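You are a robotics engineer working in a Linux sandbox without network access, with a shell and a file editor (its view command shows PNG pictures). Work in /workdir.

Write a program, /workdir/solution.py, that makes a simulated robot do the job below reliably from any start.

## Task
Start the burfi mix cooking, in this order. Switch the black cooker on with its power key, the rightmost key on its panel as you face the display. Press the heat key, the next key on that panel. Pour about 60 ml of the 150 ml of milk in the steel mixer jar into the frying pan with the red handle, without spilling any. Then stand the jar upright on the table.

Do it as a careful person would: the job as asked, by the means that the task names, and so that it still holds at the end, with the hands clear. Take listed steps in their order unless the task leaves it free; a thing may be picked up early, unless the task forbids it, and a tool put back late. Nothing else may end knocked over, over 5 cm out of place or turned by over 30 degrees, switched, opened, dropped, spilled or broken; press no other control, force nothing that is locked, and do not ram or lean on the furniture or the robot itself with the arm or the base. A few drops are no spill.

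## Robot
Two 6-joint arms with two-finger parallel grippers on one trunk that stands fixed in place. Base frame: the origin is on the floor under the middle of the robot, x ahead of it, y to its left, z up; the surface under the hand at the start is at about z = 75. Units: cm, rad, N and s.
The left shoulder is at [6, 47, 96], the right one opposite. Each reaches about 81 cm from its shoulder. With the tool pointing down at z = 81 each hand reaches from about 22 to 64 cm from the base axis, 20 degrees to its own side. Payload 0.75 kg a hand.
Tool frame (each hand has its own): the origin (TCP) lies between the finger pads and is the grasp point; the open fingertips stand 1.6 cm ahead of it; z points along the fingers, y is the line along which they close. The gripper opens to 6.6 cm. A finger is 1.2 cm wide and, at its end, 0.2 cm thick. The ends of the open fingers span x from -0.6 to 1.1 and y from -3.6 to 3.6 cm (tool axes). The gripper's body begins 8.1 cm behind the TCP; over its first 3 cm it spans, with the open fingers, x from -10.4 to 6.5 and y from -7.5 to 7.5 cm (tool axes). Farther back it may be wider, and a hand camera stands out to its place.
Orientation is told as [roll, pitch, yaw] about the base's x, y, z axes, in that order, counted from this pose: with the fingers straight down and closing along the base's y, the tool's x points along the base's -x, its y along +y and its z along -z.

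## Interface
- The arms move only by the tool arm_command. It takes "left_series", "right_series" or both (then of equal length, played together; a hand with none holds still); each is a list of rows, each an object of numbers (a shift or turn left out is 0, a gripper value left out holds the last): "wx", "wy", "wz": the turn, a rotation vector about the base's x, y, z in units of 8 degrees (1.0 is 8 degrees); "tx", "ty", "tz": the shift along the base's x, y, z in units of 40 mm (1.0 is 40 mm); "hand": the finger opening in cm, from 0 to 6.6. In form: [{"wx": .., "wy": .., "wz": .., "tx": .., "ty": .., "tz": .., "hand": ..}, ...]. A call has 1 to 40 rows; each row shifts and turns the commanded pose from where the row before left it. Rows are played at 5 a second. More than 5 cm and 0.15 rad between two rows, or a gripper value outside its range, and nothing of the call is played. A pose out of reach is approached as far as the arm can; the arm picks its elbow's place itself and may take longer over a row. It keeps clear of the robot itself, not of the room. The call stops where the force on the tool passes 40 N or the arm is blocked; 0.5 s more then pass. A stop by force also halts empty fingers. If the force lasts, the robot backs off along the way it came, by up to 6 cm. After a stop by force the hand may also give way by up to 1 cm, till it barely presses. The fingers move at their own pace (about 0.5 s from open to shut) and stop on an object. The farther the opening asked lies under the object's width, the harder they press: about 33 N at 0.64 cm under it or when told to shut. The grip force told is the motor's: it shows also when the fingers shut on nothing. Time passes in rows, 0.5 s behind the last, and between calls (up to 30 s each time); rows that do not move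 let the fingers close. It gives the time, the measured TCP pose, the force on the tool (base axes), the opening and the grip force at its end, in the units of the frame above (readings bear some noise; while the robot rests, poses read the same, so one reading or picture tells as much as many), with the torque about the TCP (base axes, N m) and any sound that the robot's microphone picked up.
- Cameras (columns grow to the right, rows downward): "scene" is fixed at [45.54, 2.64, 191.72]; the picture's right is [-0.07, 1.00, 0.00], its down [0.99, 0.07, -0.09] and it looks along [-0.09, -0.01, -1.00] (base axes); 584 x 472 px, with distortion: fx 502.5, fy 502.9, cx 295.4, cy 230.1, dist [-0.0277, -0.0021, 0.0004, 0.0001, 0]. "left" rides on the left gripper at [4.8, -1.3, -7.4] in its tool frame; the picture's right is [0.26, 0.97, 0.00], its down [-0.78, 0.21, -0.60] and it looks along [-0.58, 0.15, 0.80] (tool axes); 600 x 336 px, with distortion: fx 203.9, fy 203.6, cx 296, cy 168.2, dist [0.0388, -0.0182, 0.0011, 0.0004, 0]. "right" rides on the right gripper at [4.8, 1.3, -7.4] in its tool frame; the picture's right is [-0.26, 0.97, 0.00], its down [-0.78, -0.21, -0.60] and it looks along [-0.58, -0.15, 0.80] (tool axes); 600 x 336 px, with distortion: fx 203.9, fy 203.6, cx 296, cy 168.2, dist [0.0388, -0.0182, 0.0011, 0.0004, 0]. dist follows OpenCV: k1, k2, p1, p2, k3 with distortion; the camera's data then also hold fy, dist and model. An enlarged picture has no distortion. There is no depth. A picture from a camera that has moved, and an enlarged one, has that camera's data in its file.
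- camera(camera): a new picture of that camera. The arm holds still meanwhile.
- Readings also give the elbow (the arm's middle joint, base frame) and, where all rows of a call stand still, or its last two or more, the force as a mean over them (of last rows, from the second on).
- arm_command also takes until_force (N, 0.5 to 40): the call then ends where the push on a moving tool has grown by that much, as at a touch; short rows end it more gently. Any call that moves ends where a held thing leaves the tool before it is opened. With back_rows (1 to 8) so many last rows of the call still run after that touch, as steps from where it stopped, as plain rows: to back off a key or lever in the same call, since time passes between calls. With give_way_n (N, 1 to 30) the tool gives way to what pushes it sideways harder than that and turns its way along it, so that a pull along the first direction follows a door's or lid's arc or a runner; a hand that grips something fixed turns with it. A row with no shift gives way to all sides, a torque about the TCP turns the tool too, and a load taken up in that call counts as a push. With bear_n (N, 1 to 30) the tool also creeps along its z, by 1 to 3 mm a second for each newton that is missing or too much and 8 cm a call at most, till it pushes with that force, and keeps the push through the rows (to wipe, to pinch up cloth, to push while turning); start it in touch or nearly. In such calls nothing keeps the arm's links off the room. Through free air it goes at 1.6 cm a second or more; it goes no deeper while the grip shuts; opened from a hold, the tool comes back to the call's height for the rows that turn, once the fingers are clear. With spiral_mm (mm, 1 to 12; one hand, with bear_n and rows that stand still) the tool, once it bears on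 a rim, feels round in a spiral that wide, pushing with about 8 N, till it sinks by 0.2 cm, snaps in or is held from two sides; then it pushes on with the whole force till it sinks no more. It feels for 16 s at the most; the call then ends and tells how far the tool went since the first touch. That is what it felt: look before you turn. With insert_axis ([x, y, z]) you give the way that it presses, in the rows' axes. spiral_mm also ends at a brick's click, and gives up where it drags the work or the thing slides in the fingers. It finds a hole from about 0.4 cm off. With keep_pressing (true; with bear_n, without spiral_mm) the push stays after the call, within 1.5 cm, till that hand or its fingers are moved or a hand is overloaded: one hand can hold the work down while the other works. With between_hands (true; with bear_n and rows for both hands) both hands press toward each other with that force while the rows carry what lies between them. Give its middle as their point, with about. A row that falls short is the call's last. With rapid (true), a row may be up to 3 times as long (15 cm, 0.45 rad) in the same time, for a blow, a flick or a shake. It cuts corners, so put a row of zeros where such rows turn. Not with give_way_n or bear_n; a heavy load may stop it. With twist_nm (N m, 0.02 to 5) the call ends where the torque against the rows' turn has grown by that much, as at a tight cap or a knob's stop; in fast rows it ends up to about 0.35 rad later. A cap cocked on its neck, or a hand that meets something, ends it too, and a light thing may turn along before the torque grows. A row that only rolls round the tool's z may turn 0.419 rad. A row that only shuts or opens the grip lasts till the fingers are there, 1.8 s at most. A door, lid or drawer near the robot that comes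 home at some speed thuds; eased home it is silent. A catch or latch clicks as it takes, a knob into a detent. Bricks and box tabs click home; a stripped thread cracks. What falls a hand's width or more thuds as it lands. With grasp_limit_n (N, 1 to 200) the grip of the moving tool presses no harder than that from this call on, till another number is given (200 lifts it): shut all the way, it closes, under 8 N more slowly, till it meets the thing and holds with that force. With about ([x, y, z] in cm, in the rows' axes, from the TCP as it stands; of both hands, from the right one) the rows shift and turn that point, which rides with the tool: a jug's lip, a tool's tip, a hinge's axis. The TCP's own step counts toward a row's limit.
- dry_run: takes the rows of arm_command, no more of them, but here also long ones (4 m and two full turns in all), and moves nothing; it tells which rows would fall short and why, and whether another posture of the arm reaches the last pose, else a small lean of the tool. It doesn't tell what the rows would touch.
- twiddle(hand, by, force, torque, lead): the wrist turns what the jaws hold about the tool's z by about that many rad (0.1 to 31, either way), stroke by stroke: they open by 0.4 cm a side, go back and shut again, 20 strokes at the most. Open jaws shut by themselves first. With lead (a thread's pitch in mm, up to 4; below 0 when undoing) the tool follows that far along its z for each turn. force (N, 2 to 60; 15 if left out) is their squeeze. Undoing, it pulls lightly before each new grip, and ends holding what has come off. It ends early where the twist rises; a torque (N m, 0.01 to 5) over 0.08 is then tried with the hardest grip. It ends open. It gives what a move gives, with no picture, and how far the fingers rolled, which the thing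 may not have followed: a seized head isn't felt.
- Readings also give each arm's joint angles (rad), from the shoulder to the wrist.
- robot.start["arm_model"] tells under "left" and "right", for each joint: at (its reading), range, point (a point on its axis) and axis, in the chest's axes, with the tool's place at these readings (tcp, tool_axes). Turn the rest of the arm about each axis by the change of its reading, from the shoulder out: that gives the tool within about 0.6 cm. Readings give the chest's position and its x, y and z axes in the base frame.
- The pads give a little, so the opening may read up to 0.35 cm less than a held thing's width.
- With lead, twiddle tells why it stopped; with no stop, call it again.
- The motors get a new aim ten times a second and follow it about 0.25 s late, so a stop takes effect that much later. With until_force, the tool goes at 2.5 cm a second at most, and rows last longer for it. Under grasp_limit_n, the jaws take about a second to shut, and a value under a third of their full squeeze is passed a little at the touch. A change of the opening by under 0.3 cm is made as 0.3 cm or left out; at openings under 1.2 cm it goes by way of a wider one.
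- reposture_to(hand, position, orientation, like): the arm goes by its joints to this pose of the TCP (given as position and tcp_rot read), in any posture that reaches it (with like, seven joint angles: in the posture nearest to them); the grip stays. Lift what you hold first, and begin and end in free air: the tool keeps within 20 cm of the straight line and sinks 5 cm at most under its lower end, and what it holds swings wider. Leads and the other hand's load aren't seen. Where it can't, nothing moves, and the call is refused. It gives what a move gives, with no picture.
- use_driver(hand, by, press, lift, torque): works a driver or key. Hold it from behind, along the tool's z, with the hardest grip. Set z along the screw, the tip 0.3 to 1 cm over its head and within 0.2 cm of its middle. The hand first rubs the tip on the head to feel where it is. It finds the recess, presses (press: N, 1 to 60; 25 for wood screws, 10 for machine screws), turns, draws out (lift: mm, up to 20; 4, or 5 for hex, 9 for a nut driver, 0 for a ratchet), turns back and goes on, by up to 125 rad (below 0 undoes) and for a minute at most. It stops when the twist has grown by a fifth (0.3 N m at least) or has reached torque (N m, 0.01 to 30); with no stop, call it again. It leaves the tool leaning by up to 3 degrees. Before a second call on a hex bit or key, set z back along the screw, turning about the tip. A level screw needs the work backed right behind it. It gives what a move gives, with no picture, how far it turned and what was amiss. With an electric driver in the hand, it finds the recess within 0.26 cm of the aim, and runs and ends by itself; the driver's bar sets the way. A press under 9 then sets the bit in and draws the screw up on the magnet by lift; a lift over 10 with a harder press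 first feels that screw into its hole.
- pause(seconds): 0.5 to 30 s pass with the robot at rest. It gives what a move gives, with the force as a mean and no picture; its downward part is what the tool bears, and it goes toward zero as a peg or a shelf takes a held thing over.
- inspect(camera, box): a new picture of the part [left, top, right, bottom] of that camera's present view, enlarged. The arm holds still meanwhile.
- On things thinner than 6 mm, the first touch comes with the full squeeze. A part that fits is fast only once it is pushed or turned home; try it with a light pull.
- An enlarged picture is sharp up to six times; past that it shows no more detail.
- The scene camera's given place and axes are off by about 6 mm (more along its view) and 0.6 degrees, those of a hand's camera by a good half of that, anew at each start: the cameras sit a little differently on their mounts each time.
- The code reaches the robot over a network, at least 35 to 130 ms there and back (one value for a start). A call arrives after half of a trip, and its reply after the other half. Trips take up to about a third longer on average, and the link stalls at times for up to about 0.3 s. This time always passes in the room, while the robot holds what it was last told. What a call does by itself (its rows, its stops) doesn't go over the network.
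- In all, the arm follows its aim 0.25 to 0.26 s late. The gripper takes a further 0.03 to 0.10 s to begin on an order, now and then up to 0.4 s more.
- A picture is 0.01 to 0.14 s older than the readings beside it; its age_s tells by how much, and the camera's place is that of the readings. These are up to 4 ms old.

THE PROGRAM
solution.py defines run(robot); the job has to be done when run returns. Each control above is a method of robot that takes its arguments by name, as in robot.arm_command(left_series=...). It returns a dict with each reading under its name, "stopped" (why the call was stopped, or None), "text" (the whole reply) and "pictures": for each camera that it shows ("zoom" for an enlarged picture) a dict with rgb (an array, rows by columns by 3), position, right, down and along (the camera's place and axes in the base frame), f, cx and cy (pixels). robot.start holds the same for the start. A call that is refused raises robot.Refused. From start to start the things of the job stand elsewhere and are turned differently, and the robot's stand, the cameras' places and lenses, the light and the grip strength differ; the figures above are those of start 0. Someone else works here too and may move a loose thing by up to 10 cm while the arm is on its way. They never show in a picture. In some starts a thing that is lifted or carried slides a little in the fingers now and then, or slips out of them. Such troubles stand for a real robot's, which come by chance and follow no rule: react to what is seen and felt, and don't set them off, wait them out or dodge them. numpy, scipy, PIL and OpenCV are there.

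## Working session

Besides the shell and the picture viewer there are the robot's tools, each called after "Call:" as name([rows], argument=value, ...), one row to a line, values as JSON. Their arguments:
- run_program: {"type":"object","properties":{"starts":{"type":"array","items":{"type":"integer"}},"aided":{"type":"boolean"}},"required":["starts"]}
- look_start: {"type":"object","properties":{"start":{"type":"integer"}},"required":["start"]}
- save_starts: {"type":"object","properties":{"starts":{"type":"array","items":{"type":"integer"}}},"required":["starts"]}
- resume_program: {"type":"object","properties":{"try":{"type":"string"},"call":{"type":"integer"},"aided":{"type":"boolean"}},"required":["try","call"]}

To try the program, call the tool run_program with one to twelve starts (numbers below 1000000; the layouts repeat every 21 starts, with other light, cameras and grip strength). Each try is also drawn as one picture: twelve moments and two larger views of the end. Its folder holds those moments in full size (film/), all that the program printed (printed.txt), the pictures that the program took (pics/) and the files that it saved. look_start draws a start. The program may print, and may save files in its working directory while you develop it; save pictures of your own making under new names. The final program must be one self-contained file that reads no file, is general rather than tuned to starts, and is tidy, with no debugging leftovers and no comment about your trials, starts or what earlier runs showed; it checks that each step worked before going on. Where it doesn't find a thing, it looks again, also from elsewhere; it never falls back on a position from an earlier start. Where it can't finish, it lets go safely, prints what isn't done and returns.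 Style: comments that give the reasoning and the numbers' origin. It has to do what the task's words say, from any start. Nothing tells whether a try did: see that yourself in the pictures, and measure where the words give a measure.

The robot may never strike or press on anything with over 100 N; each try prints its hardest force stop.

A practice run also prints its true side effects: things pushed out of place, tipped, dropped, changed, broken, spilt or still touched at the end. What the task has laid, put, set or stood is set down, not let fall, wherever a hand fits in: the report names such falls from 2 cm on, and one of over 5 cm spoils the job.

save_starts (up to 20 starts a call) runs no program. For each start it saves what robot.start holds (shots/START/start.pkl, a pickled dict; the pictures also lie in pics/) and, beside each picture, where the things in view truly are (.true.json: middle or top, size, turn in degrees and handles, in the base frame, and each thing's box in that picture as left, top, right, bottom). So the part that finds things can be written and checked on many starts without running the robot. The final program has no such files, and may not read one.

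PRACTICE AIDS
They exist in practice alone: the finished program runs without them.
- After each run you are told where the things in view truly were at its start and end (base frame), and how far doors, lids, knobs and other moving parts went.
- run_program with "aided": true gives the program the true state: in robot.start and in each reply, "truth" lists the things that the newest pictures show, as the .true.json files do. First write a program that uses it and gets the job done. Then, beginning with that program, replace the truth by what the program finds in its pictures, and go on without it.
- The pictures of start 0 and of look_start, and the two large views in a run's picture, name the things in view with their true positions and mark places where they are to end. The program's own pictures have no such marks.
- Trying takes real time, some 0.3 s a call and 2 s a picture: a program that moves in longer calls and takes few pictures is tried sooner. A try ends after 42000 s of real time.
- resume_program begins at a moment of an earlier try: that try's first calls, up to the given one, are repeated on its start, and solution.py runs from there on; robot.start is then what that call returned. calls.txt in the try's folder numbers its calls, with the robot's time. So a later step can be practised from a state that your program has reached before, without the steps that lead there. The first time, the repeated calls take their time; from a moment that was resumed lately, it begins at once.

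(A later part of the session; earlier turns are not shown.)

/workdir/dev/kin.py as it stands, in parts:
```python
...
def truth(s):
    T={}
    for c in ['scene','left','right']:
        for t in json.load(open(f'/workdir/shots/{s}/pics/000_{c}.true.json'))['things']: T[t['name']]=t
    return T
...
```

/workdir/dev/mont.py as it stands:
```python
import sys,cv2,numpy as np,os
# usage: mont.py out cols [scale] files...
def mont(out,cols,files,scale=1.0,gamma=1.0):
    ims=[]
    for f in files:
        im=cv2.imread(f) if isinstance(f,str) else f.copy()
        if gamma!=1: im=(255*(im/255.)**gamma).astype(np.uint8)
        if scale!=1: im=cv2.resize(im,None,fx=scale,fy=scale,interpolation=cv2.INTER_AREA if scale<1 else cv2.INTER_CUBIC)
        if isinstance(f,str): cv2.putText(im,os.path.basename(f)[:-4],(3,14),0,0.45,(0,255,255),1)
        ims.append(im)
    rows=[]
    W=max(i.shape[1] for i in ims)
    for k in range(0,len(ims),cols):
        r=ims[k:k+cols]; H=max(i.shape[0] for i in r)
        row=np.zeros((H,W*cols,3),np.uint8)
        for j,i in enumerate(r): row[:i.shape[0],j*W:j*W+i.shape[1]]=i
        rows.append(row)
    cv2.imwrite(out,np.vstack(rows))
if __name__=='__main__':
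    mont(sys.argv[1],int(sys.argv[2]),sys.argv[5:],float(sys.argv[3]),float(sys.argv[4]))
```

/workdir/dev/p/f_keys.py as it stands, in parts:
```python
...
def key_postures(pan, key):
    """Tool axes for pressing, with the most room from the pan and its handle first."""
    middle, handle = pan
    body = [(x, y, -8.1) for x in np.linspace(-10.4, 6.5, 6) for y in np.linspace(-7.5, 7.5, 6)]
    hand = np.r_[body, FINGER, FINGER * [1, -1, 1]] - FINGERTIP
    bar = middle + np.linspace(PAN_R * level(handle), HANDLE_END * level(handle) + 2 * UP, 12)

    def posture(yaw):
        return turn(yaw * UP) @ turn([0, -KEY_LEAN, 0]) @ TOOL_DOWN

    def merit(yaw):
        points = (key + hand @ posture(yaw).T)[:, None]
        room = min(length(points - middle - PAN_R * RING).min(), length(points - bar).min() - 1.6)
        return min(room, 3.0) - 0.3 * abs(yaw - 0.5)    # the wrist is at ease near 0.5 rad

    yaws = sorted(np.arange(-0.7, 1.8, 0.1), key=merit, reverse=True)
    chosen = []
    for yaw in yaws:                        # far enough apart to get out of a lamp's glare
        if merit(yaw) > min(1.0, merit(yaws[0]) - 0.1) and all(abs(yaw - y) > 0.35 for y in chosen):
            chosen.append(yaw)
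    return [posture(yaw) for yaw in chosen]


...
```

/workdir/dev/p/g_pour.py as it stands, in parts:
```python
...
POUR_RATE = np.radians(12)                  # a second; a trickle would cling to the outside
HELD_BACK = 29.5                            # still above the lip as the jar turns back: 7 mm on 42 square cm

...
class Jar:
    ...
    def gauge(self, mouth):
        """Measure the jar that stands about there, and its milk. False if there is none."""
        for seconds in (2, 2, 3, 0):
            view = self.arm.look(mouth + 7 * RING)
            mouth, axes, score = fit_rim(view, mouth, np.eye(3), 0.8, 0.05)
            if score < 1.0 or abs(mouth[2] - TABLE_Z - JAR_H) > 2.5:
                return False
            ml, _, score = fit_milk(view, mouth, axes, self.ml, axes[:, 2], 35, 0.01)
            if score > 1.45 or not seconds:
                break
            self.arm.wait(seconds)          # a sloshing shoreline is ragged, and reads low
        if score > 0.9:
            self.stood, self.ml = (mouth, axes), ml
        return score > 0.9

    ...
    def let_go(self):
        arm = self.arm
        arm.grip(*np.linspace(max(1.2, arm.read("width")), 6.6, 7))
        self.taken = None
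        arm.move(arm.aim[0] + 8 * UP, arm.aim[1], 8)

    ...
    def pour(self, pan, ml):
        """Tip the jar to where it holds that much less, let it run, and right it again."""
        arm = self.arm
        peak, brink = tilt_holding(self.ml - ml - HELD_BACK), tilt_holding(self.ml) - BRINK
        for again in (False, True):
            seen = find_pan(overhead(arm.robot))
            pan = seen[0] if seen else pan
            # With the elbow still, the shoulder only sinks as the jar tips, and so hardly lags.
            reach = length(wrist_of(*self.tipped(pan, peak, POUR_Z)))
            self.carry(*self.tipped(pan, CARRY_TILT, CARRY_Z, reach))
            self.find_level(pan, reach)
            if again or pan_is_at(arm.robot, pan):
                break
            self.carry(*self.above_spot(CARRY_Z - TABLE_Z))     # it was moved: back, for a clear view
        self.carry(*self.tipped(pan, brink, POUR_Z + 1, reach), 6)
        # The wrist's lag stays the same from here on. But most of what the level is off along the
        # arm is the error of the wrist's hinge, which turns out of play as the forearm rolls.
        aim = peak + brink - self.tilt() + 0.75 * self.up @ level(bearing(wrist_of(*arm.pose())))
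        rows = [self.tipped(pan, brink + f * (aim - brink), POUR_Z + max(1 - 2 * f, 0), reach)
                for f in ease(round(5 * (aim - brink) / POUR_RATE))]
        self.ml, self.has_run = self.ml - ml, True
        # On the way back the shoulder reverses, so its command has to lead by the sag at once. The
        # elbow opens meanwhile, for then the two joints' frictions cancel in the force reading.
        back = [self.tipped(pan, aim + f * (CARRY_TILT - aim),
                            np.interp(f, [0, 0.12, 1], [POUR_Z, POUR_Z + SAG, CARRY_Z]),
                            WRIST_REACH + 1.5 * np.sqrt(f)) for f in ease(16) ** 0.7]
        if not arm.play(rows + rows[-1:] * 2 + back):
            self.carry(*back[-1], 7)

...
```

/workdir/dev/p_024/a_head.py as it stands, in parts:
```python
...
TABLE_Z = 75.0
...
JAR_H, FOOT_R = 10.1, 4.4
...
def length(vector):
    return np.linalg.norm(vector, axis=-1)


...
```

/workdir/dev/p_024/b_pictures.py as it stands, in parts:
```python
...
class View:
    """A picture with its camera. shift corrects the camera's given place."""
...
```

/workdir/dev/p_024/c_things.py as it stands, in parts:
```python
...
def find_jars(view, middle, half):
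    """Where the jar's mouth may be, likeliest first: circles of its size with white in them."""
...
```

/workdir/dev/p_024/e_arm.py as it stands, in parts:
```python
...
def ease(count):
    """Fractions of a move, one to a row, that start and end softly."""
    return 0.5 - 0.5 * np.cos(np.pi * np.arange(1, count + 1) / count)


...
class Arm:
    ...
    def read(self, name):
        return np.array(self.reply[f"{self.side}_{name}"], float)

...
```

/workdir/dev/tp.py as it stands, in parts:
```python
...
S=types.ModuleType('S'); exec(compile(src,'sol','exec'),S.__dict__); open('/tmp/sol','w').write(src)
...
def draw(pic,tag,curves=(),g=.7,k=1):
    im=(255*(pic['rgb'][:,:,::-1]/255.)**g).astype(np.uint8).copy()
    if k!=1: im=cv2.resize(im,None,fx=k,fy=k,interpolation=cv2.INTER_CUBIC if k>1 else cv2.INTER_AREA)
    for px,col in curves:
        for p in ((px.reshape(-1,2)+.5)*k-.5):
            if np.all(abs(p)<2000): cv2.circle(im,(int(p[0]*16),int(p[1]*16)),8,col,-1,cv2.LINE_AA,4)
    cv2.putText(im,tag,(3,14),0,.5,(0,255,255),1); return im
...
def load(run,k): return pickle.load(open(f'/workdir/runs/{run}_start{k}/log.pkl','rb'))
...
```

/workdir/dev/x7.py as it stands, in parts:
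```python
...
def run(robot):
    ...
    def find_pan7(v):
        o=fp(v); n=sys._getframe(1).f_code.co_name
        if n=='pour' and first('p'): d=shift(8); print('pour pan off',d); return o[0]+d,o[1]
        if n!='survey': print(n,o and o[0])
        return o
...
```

```bash
cd /workdir/dev
cat > t38.py <<'E'
from tp import *
L=load('025',318); ims=[]
for l in L:
    if l['tag'].startswith('locate') and l['n']<60:
        print(l['n'],l['tag'],l['cam'],l['read']['left_position'],[(n,o[0],round(o[2],2)) for n,o in l['fits']])
        ims.append(draw(l['pic'],f"{l['n']} {l['tag']}",k=.7))
mont('/workdir/view/a.png',4,ims)
E
python t38.py
```

```text
47 locate scene [23.82, 57.88, 104.25] []
49 locate left [24.12, 35.81, 99.25] []
51 locate left [37.66, 31.95, 99.16] []
52 locate.gauge left [37.66, 31.95, 99.16] [('fit_rim', array([47.24, 30.53, 85.31]), 0.88)]
53 locate.gauge left [37.66, 31.95, 99.16] [('fit_rim', array([38.39, 34.84, 86.31]), 0.55)]
54 locate.gauge left [37.66, 31.95, 99.16] [('fit_rim', array([44.37, 30.54, 87.62]), 0.67)]
56 locate left [27.81, 22.08, 112.09] []
58 locate left [26.91, 27.1, 99.08] []
59 locate.gauge left [26.91, 27.1, 99.08] [('fit_rim', array([32.23, 27.42, 85.4 ]), 1.47), ('fit_milk', np.float64(151.15779962138524), 1.98)]
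```

View /workdir/view/a.png

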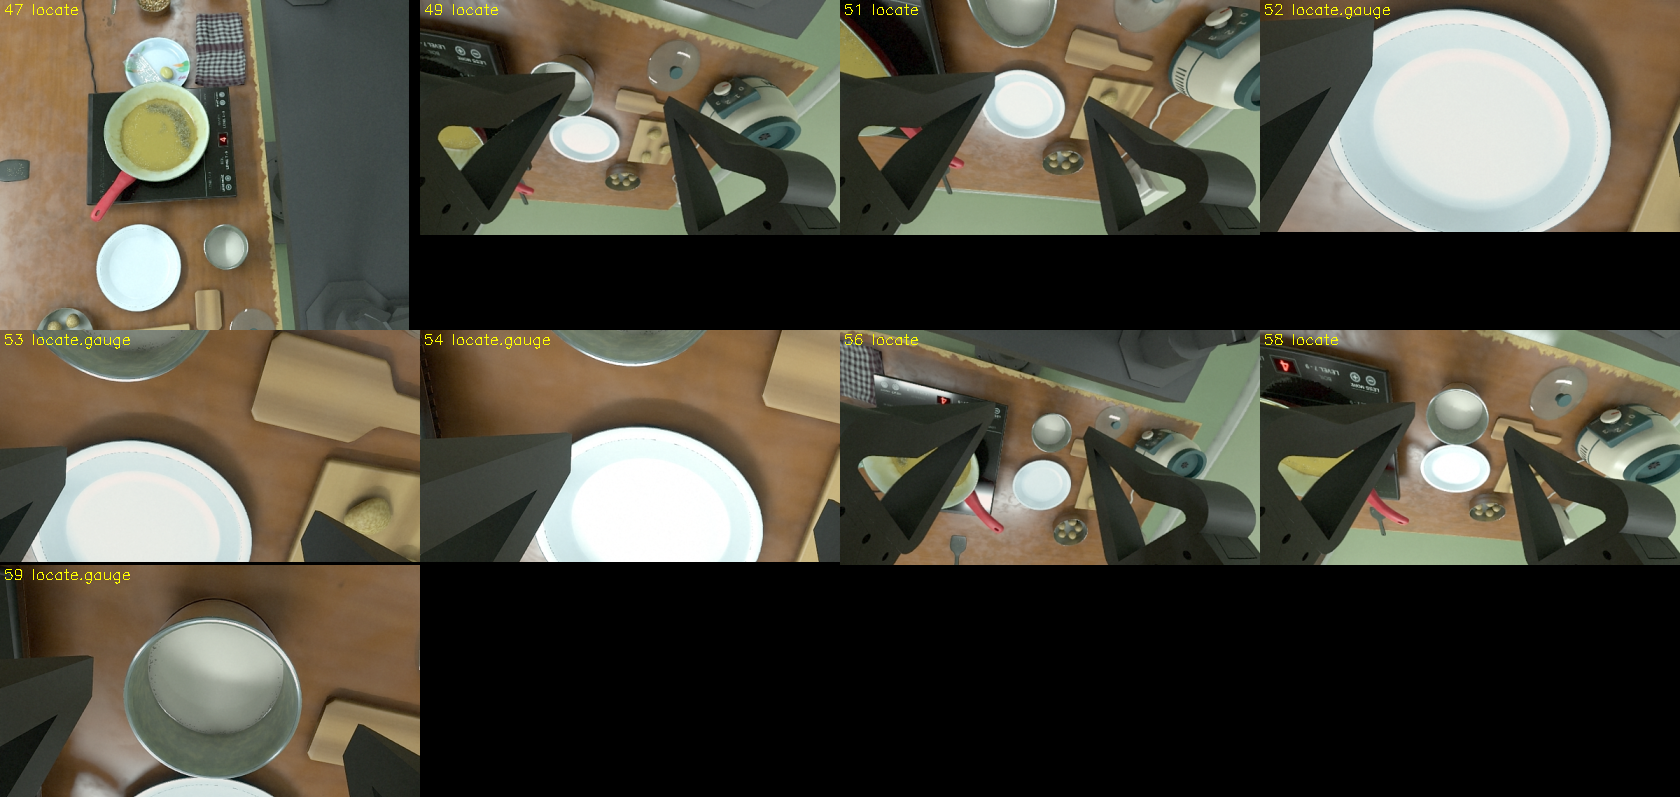

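```bash
cd /workdir/dev && cat > t39.py <<'E'
from tp import *
T=[];Fa=[];Q=[]
for d in sorted(glob.glob('/workdir/runs/02[0345]_start*')):
    run,k=d.split('/')[-1].split('_start'); k=int(k)
    L=load(run,k); j=np.array(truth(k%21)['mixer jar']['centre'][:2])
    for l in L:
        if l['tag']=='locate' and l['cam']=='left':
            g=np.array(l['read']['left_position'])-S.VANTAGE
            for m,s in S.find_jars(S.View(l['pic']),g,16):
                (T if S.length(m[:2]-j)<4 else Fa).append((round(float(s),2),k))
        if l['tag']=='locate.gauge': Q.append([round(o[2],2) for n,o in l['fits']])
print(sorted(T)[:12],len(T)); print(sorted(Fa)[-12:]); print(sorted(Q)[:12]); print(sorted(q[::-1] for q in Q if q[1:])[:8])
E
python t39.py
```

```text
[(0.61, 306), (0.61, 314), (0.64, 300), (0.64, 309), (0.64, 316), (0.65, 316), (0.66, 306), (0.66, 319), (0.67, 9), (0.67, 311), (0.68, 313), (0.69, 8)] 141
[(0.86, 21), (0.86, 31), (0.86, 315), (0.86, 315), (0.86, 317), (0.87, 302), (0.87, 304), (0.88, 31), (0.88, 318), (0.89, 317), (0.9, 8), (0.99, 315)]
[[0.55], [0.67], [0.73], [0.82], [0.88], [1.31, 1.53], [1.31, 1.55], [1.32, 1.5], [1.34, 1.43], [1.34, 1.44], [1.34, 1.55], [1.35, 1.42]]
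[[1.42, 1.35], [1.43, 1.34], [1.44, 1.34], [1.45, 1.35], [1.5, 1.32], [1.53, 1.31], [1.55, 1.31], [1.55, 1.34]]
```

```bash
cd /workdir/dev && cat fr2.py fr3.py t30.py
```

```text
from tp import *
def wrist(q):
    p,R,pts=fk('left',q); return pts[5]
def jw(q):
    J=[]
    for i in (0,1,3):
        d=q.copy(); d[i]+=1e-4; J.append((wrist(d)-wrist(q))/100/1e-4)
    return np.array(J).T
if __name__=='__main__':
  for run,k in (('019',21),('019',8),('016',0),('016',5),('019',13),('019',9)):
    L=load(run,k); last=None; print(run,k)
    for l in L:
        r=l['read']
        if l['cam']!='left' and l['tag']!='series' or l['n']<42: continue
        q=np.array(r['left_joint angles'])
        if last is not None and abs(q-last).max()<.004: continue
        last=q; t=jw(q).T@np.array(r['left_force'])
        print(' ',l['tag'][-16:].ljust(16),'q',q[[0,1,3,4,5,6]],'F',np.array(r['left_force']),'M',np.array(r['left_moment']),'tau',t,'w',wrist(q).round(1))
from fr2 import *
for j2,j4 in ((.45,.92),(.72,.92),(.72,.97),(.68,1.05),(.4,1.05),(.65,1.15),(.35,1.15),(.6,1.25),(.3,1.25),(.25,1.4)):
    q=np.array([.8,j2,0,j4,.5,1,2.5]); w=wrist(q)-[6,47,96]; r=np.hypot(*w[:2])
    print(j2,j4,'reach %.1f r %.1f z %.1f'%(np.linalg.norm(w),r,w[2]),[round(float(np.linalg.norm(np.linalg.solve(jw(q).T,[0,a*r/54,b]))),1) for a,b in((-1.1,-.9),(-1.1,2.7),(7.2,-.8),(7.2,2.7))])
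# wrist reach and joints at the peak by way angle
class A: pass
j=S.Jar(None); j.axes=S.TAKEN_AXES; j.mouth=S.TAKEN_MOUTH; j.stood=(np.array([30,30,85.6]),np.eye(3))
S.WRIST_REACH=70
for k in (0,8,3,5,9):
  pan=truepan(k)
  for off in (58,50,42,34):
    s=f"{k} off {off}"
    for t,h in ((8,91),(26,89),(42,88),(56,88)):
        way=S.bearing(S.SHOULDER-pan)-np.radians(off)
        frame=S.turn(way*S.UP)@S.turn([0,np.radians(t),0])@S.turn(-S.bearing(S.LIP)*S.UP); axes=frame@j.axes.T
        foot=np.r_[pan[:2],h+2]-7*S.level(way); place=foot-frame@(S.FOOT_R*S.LIP-S.JAR_H*S.UP)-axes@j.mouth
        q,e=ik('left',place,axes,[.8,.5,0,1,.5,1.1,2.6])
        s+=f" | t{t} reach {np.linalg.norm(place+axes@S.WRIST-S.SHOULDER):.1f} j4 {q[3]:.2f} j7 {q[6]:.2f}"
    print(s)
from tp import *
# dry kinematic run of pour() with an ideal arm
class Rob:
    def __init__(s): s.calls=[]
class FA(S.Arm):
    def __init__(s,aim): s.aim=aim; s.q=None; s.robot=None; s.log=[]; s.side='left'
    def pose(s): return s.aim
    def wait(s,t): pass
    def play(s,poses,widths=(),**o):
        rec=[]
        for p,R in poses:
            d=np.linalg.norm(p-s.aim[0]); a=np.linalg.norm(S.turn_of(R@s.aim[1].T)); s.aim=(p,R)
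            s.q,e=ik('left',p,R,s.q if s.q is not None else [.5,-.1,0,1.9,.2,1.5,.5]); F=R@j.axes; m=p+R@j.mouth
            rec.append(np.r_[d,a,e,s.q[[0,1,3,4,5,6]],np.degrees(np.arccos(F[2,2])),m+F@(S.FOOT_R*S.LIP-S.JAR_H*S.UP)-pan*[1,1,0],m+F@(S.RIM_R*S.LIP)-pan*[1,1,0]])
        s.log.append(np.array(rec)); return True
S.find_pan=lambda v:None; S.overhead=lambda r:None; S.fit_milk=lambda *a:(0,UPV,2); S.Jar.check_hold=lambda s:()
UPV=S.unit(np.array([float(x) for x in os.environ.get('UPV','0 0 1').split()]))
for k in map(int,sys.argv[1:]) if sys.argv[1:] else range(21):
    pan=truepan(k); c=np.r_[truth(k)['mixer jar']['centre'][:2],85.35]
    R=S.TAKEN_AXES.T; arm=FA((c-R@S.TAKEN_MOUTH+19.7*S.UP,R)); j=S.Jar(arm); j.axes=S.TAKEN_AXES; j.mouth=S.TAKEN_MOUTH; j.stood=(c,np.eye(3))
    j.pour(pan,60); A=np.concatenate(arm.log)
    print(k,'max step',A[:,:3].max(0),'j4 min %.2f j6 %.2f..%.2f j7 max %.2f'%(A[:,5].min(),A[:,7].min(),A[:,7].max(),A[:,8].max()),'gauge foot',arm.log[2][-1,10:13],'peak lip',arm.log[4][-1,13:],'foot',arm.log[4][-1,10:13])
    if len(sys.argv)==2:
        for x in arm.log[2:]: print(x[::2]); print()
```

```bash
cd /workdir/dev && python - <<'E'
s=open('p/g_pour.py').read()
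s=s.replace('np.linspace(max(1.2, arm.read("width")), 6.6, 7)','np.linspace(np.clip(arm.read("width"), 1.2, 6.6), 6.6, 7)')
s=s.replace("HELD_BACK = 29.5 ","HELD_BACK = 28.0 ").replace("7 mm on 42 square cm","7 mm on 40 square cm")
s=s.replace("""            if score < 1.0 or abs(mouth[2] - TABLE_Z - JAR_H) > 2.5:
                return False
""","""            if score < 1.1 or abs(mouth[2] - TABLE_Z - JAR_H) > 2.5:
                return False                # the jar's rim gives 1.3 and more, a plate's 0.9
""")
s=s.replace("for f in ease(16) ** 0.7]","for f in ease(22) ** 0.6]")
open('p/g_pour.py','w').write(s)
s=open('p/f_keys.py').read()
s=s.replace("return [posture(yaw) for yaw in chosen]","return [posture(yaw) for yaw in chosen[:3]]")
open('p/f_keys.py','w').write(s)
E
python -c "
import numpy as np
for w in (6.61,6.6,6.59,.3,6.58,1.37): print(np.linspace(np.clip(w,1.2,6.6),6.6,7).max()<=6.6,end=' ')"
sed -i 's/S.find_pan=lambda v:None;/S.find_pan=lambda v:None; S.pan_is_at=lambda r,p:True;/' t30.py; python t30.py 0 | tail -19
sed -i "s/        if n!='survey': print(n,o and o\[0\])/        pass/" x7.py; ./mk.sh hook2.py x7.py
```

```text
True True True True True True builtTraceback (most recent call last):
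  File "/workdir/dev/t30.py", line 22, in <module>
    print(k,'max step',A[:,:3].max(0),'j4 min %.2f j6 %.2f..%.2f j7 max %.2f'%(A[:,5].min(),A[:,7].min(),A[:,7].max(),A[:,8].max()),'gauge foot',arm.log[2][-1,10:13],'peak lip',arm.log[4][-1,13:],'foot',arm.log[4][-1,10:13])
                                                                                                                                                                                 ~~~~~~~^^^
IndexError: list index out of range
```

```bash
cd /workdir/dev && sed -i 's/arm.log\[2\]\[-1/arm.log[1][-1/; s/arm.log\[4\]\[-1/arm.log[3][-23/g; s/arm.log\[2:\]/arm.log[3:]/' t30.py; python t30.py 0 | tail -19
```

```text
0 max step [2.22 0.09 0.  ] j4 min 1.02 j6 0.65..1.53 j7 max 2.88 gauge foot [-11.76   6.58  92.  ] peak lip [-1.83  3.13 94.73] foot [-2.56 -5.89 90.2 ]
[[  0.22   0.01   0.     0.92   0.5    1.14   0.5    0.96   2.76  36.48  -9.16   1.93  91.15  -7.72   8.2   98.95]
 [  1.     0.05   0.     0.9    0.53   1.14   0.59   0.89   2.71  40.93  -8.01   0.29  90.79  -6.62   7.17  98.07]
 [  1.4    0.07   0.     0.87   0.58   1.14   0.76   0.79   2.6   48.13  -6.    -2.26  90.2   -4.78   5.53  96.54]
 [  1.09   0.06   0.     0.84   0.63   1.14   0.96   0.7    2.45  55.34  -4.    -4.46  90.2   -3.04   4.09  95.5 ]
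 [  0.53   0.03   0.     0.83   0.66   1.14   1.11   0.66   2.34  59.79  -2.73  -5.72  90.2   -1.98   3.24  94.82]
 [  0.     0.     0.     0.83   0.66   1.14   1.13   0.65   2.32  60.39  -2.56  -5.89  90.2   -1.83   3.13  94.73]
 [  1.59   0.04   0.     0.83   0.63   1.11   1.02   0.69   2.43  58.21  -3.21  -5.25  91.5   -2.38   3.58  96.36]
 [  1.48   0.06   0.     0.85   0.56   1.09   0.8    0.8    2.62  52.31  -5.3   -3.04  93.93  -4.22   5.2   99.68]
 [  1.09   0.06   0.     0.88   0.53   1.08   0.65   0.9    2.72  45.72  -7.07  -0.97  94.05  -5.78   6.53 100.72]
 [  1.11   0.06   0.     0.91   0.5    1.06   0.52   1.     2.79  38.96  -8.77   1.31  94.17  -7.34   7.92 101.68]
 [  1.03   0.06   0.     0.94   0.47   1.05   0.41   1.1    2.83  32.37 -10.22   3.59  94.28  -8.76   9.26 102.53]
 [  0.9    0.06   0.     0.98   0.46   1.04   0.31   1.19   2.86  26.22 -11.34   5.71  94.39  -9.93  10.45 103.22]
 [  0.74   0.05   0.     1.01   0.45   1.04   0.23   1.27   2.87  20.73 -12.13   7.54  94.49 -10.84  11.4  103.74]
 [  0.57   0.04   0.     1.03   0.45   1.03   0.17   1.33   2.88  16.1  -12.64   9.01  94.57 -11.5   12.12 104.12]
 [  0.4    0.03   0.     1.05   0.45   1.03   0.12   1.37   2.88  12.49 -12.94  10.09  94.63 -11.95  12.61 104.38]
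 [  0.25   0.02   0.     1.07   0.45   1.02   0.09   1.4    2.87  10.01 -13.09  10.8   94.68 -12.22  12.91 104.53]
 [  0.1    0.01   0.     1.07   0.45   1.02   0.07   1.42   2.87   8.75 -13.15  11.14  94.7  -12.35  13.05 104.6 ]]
```

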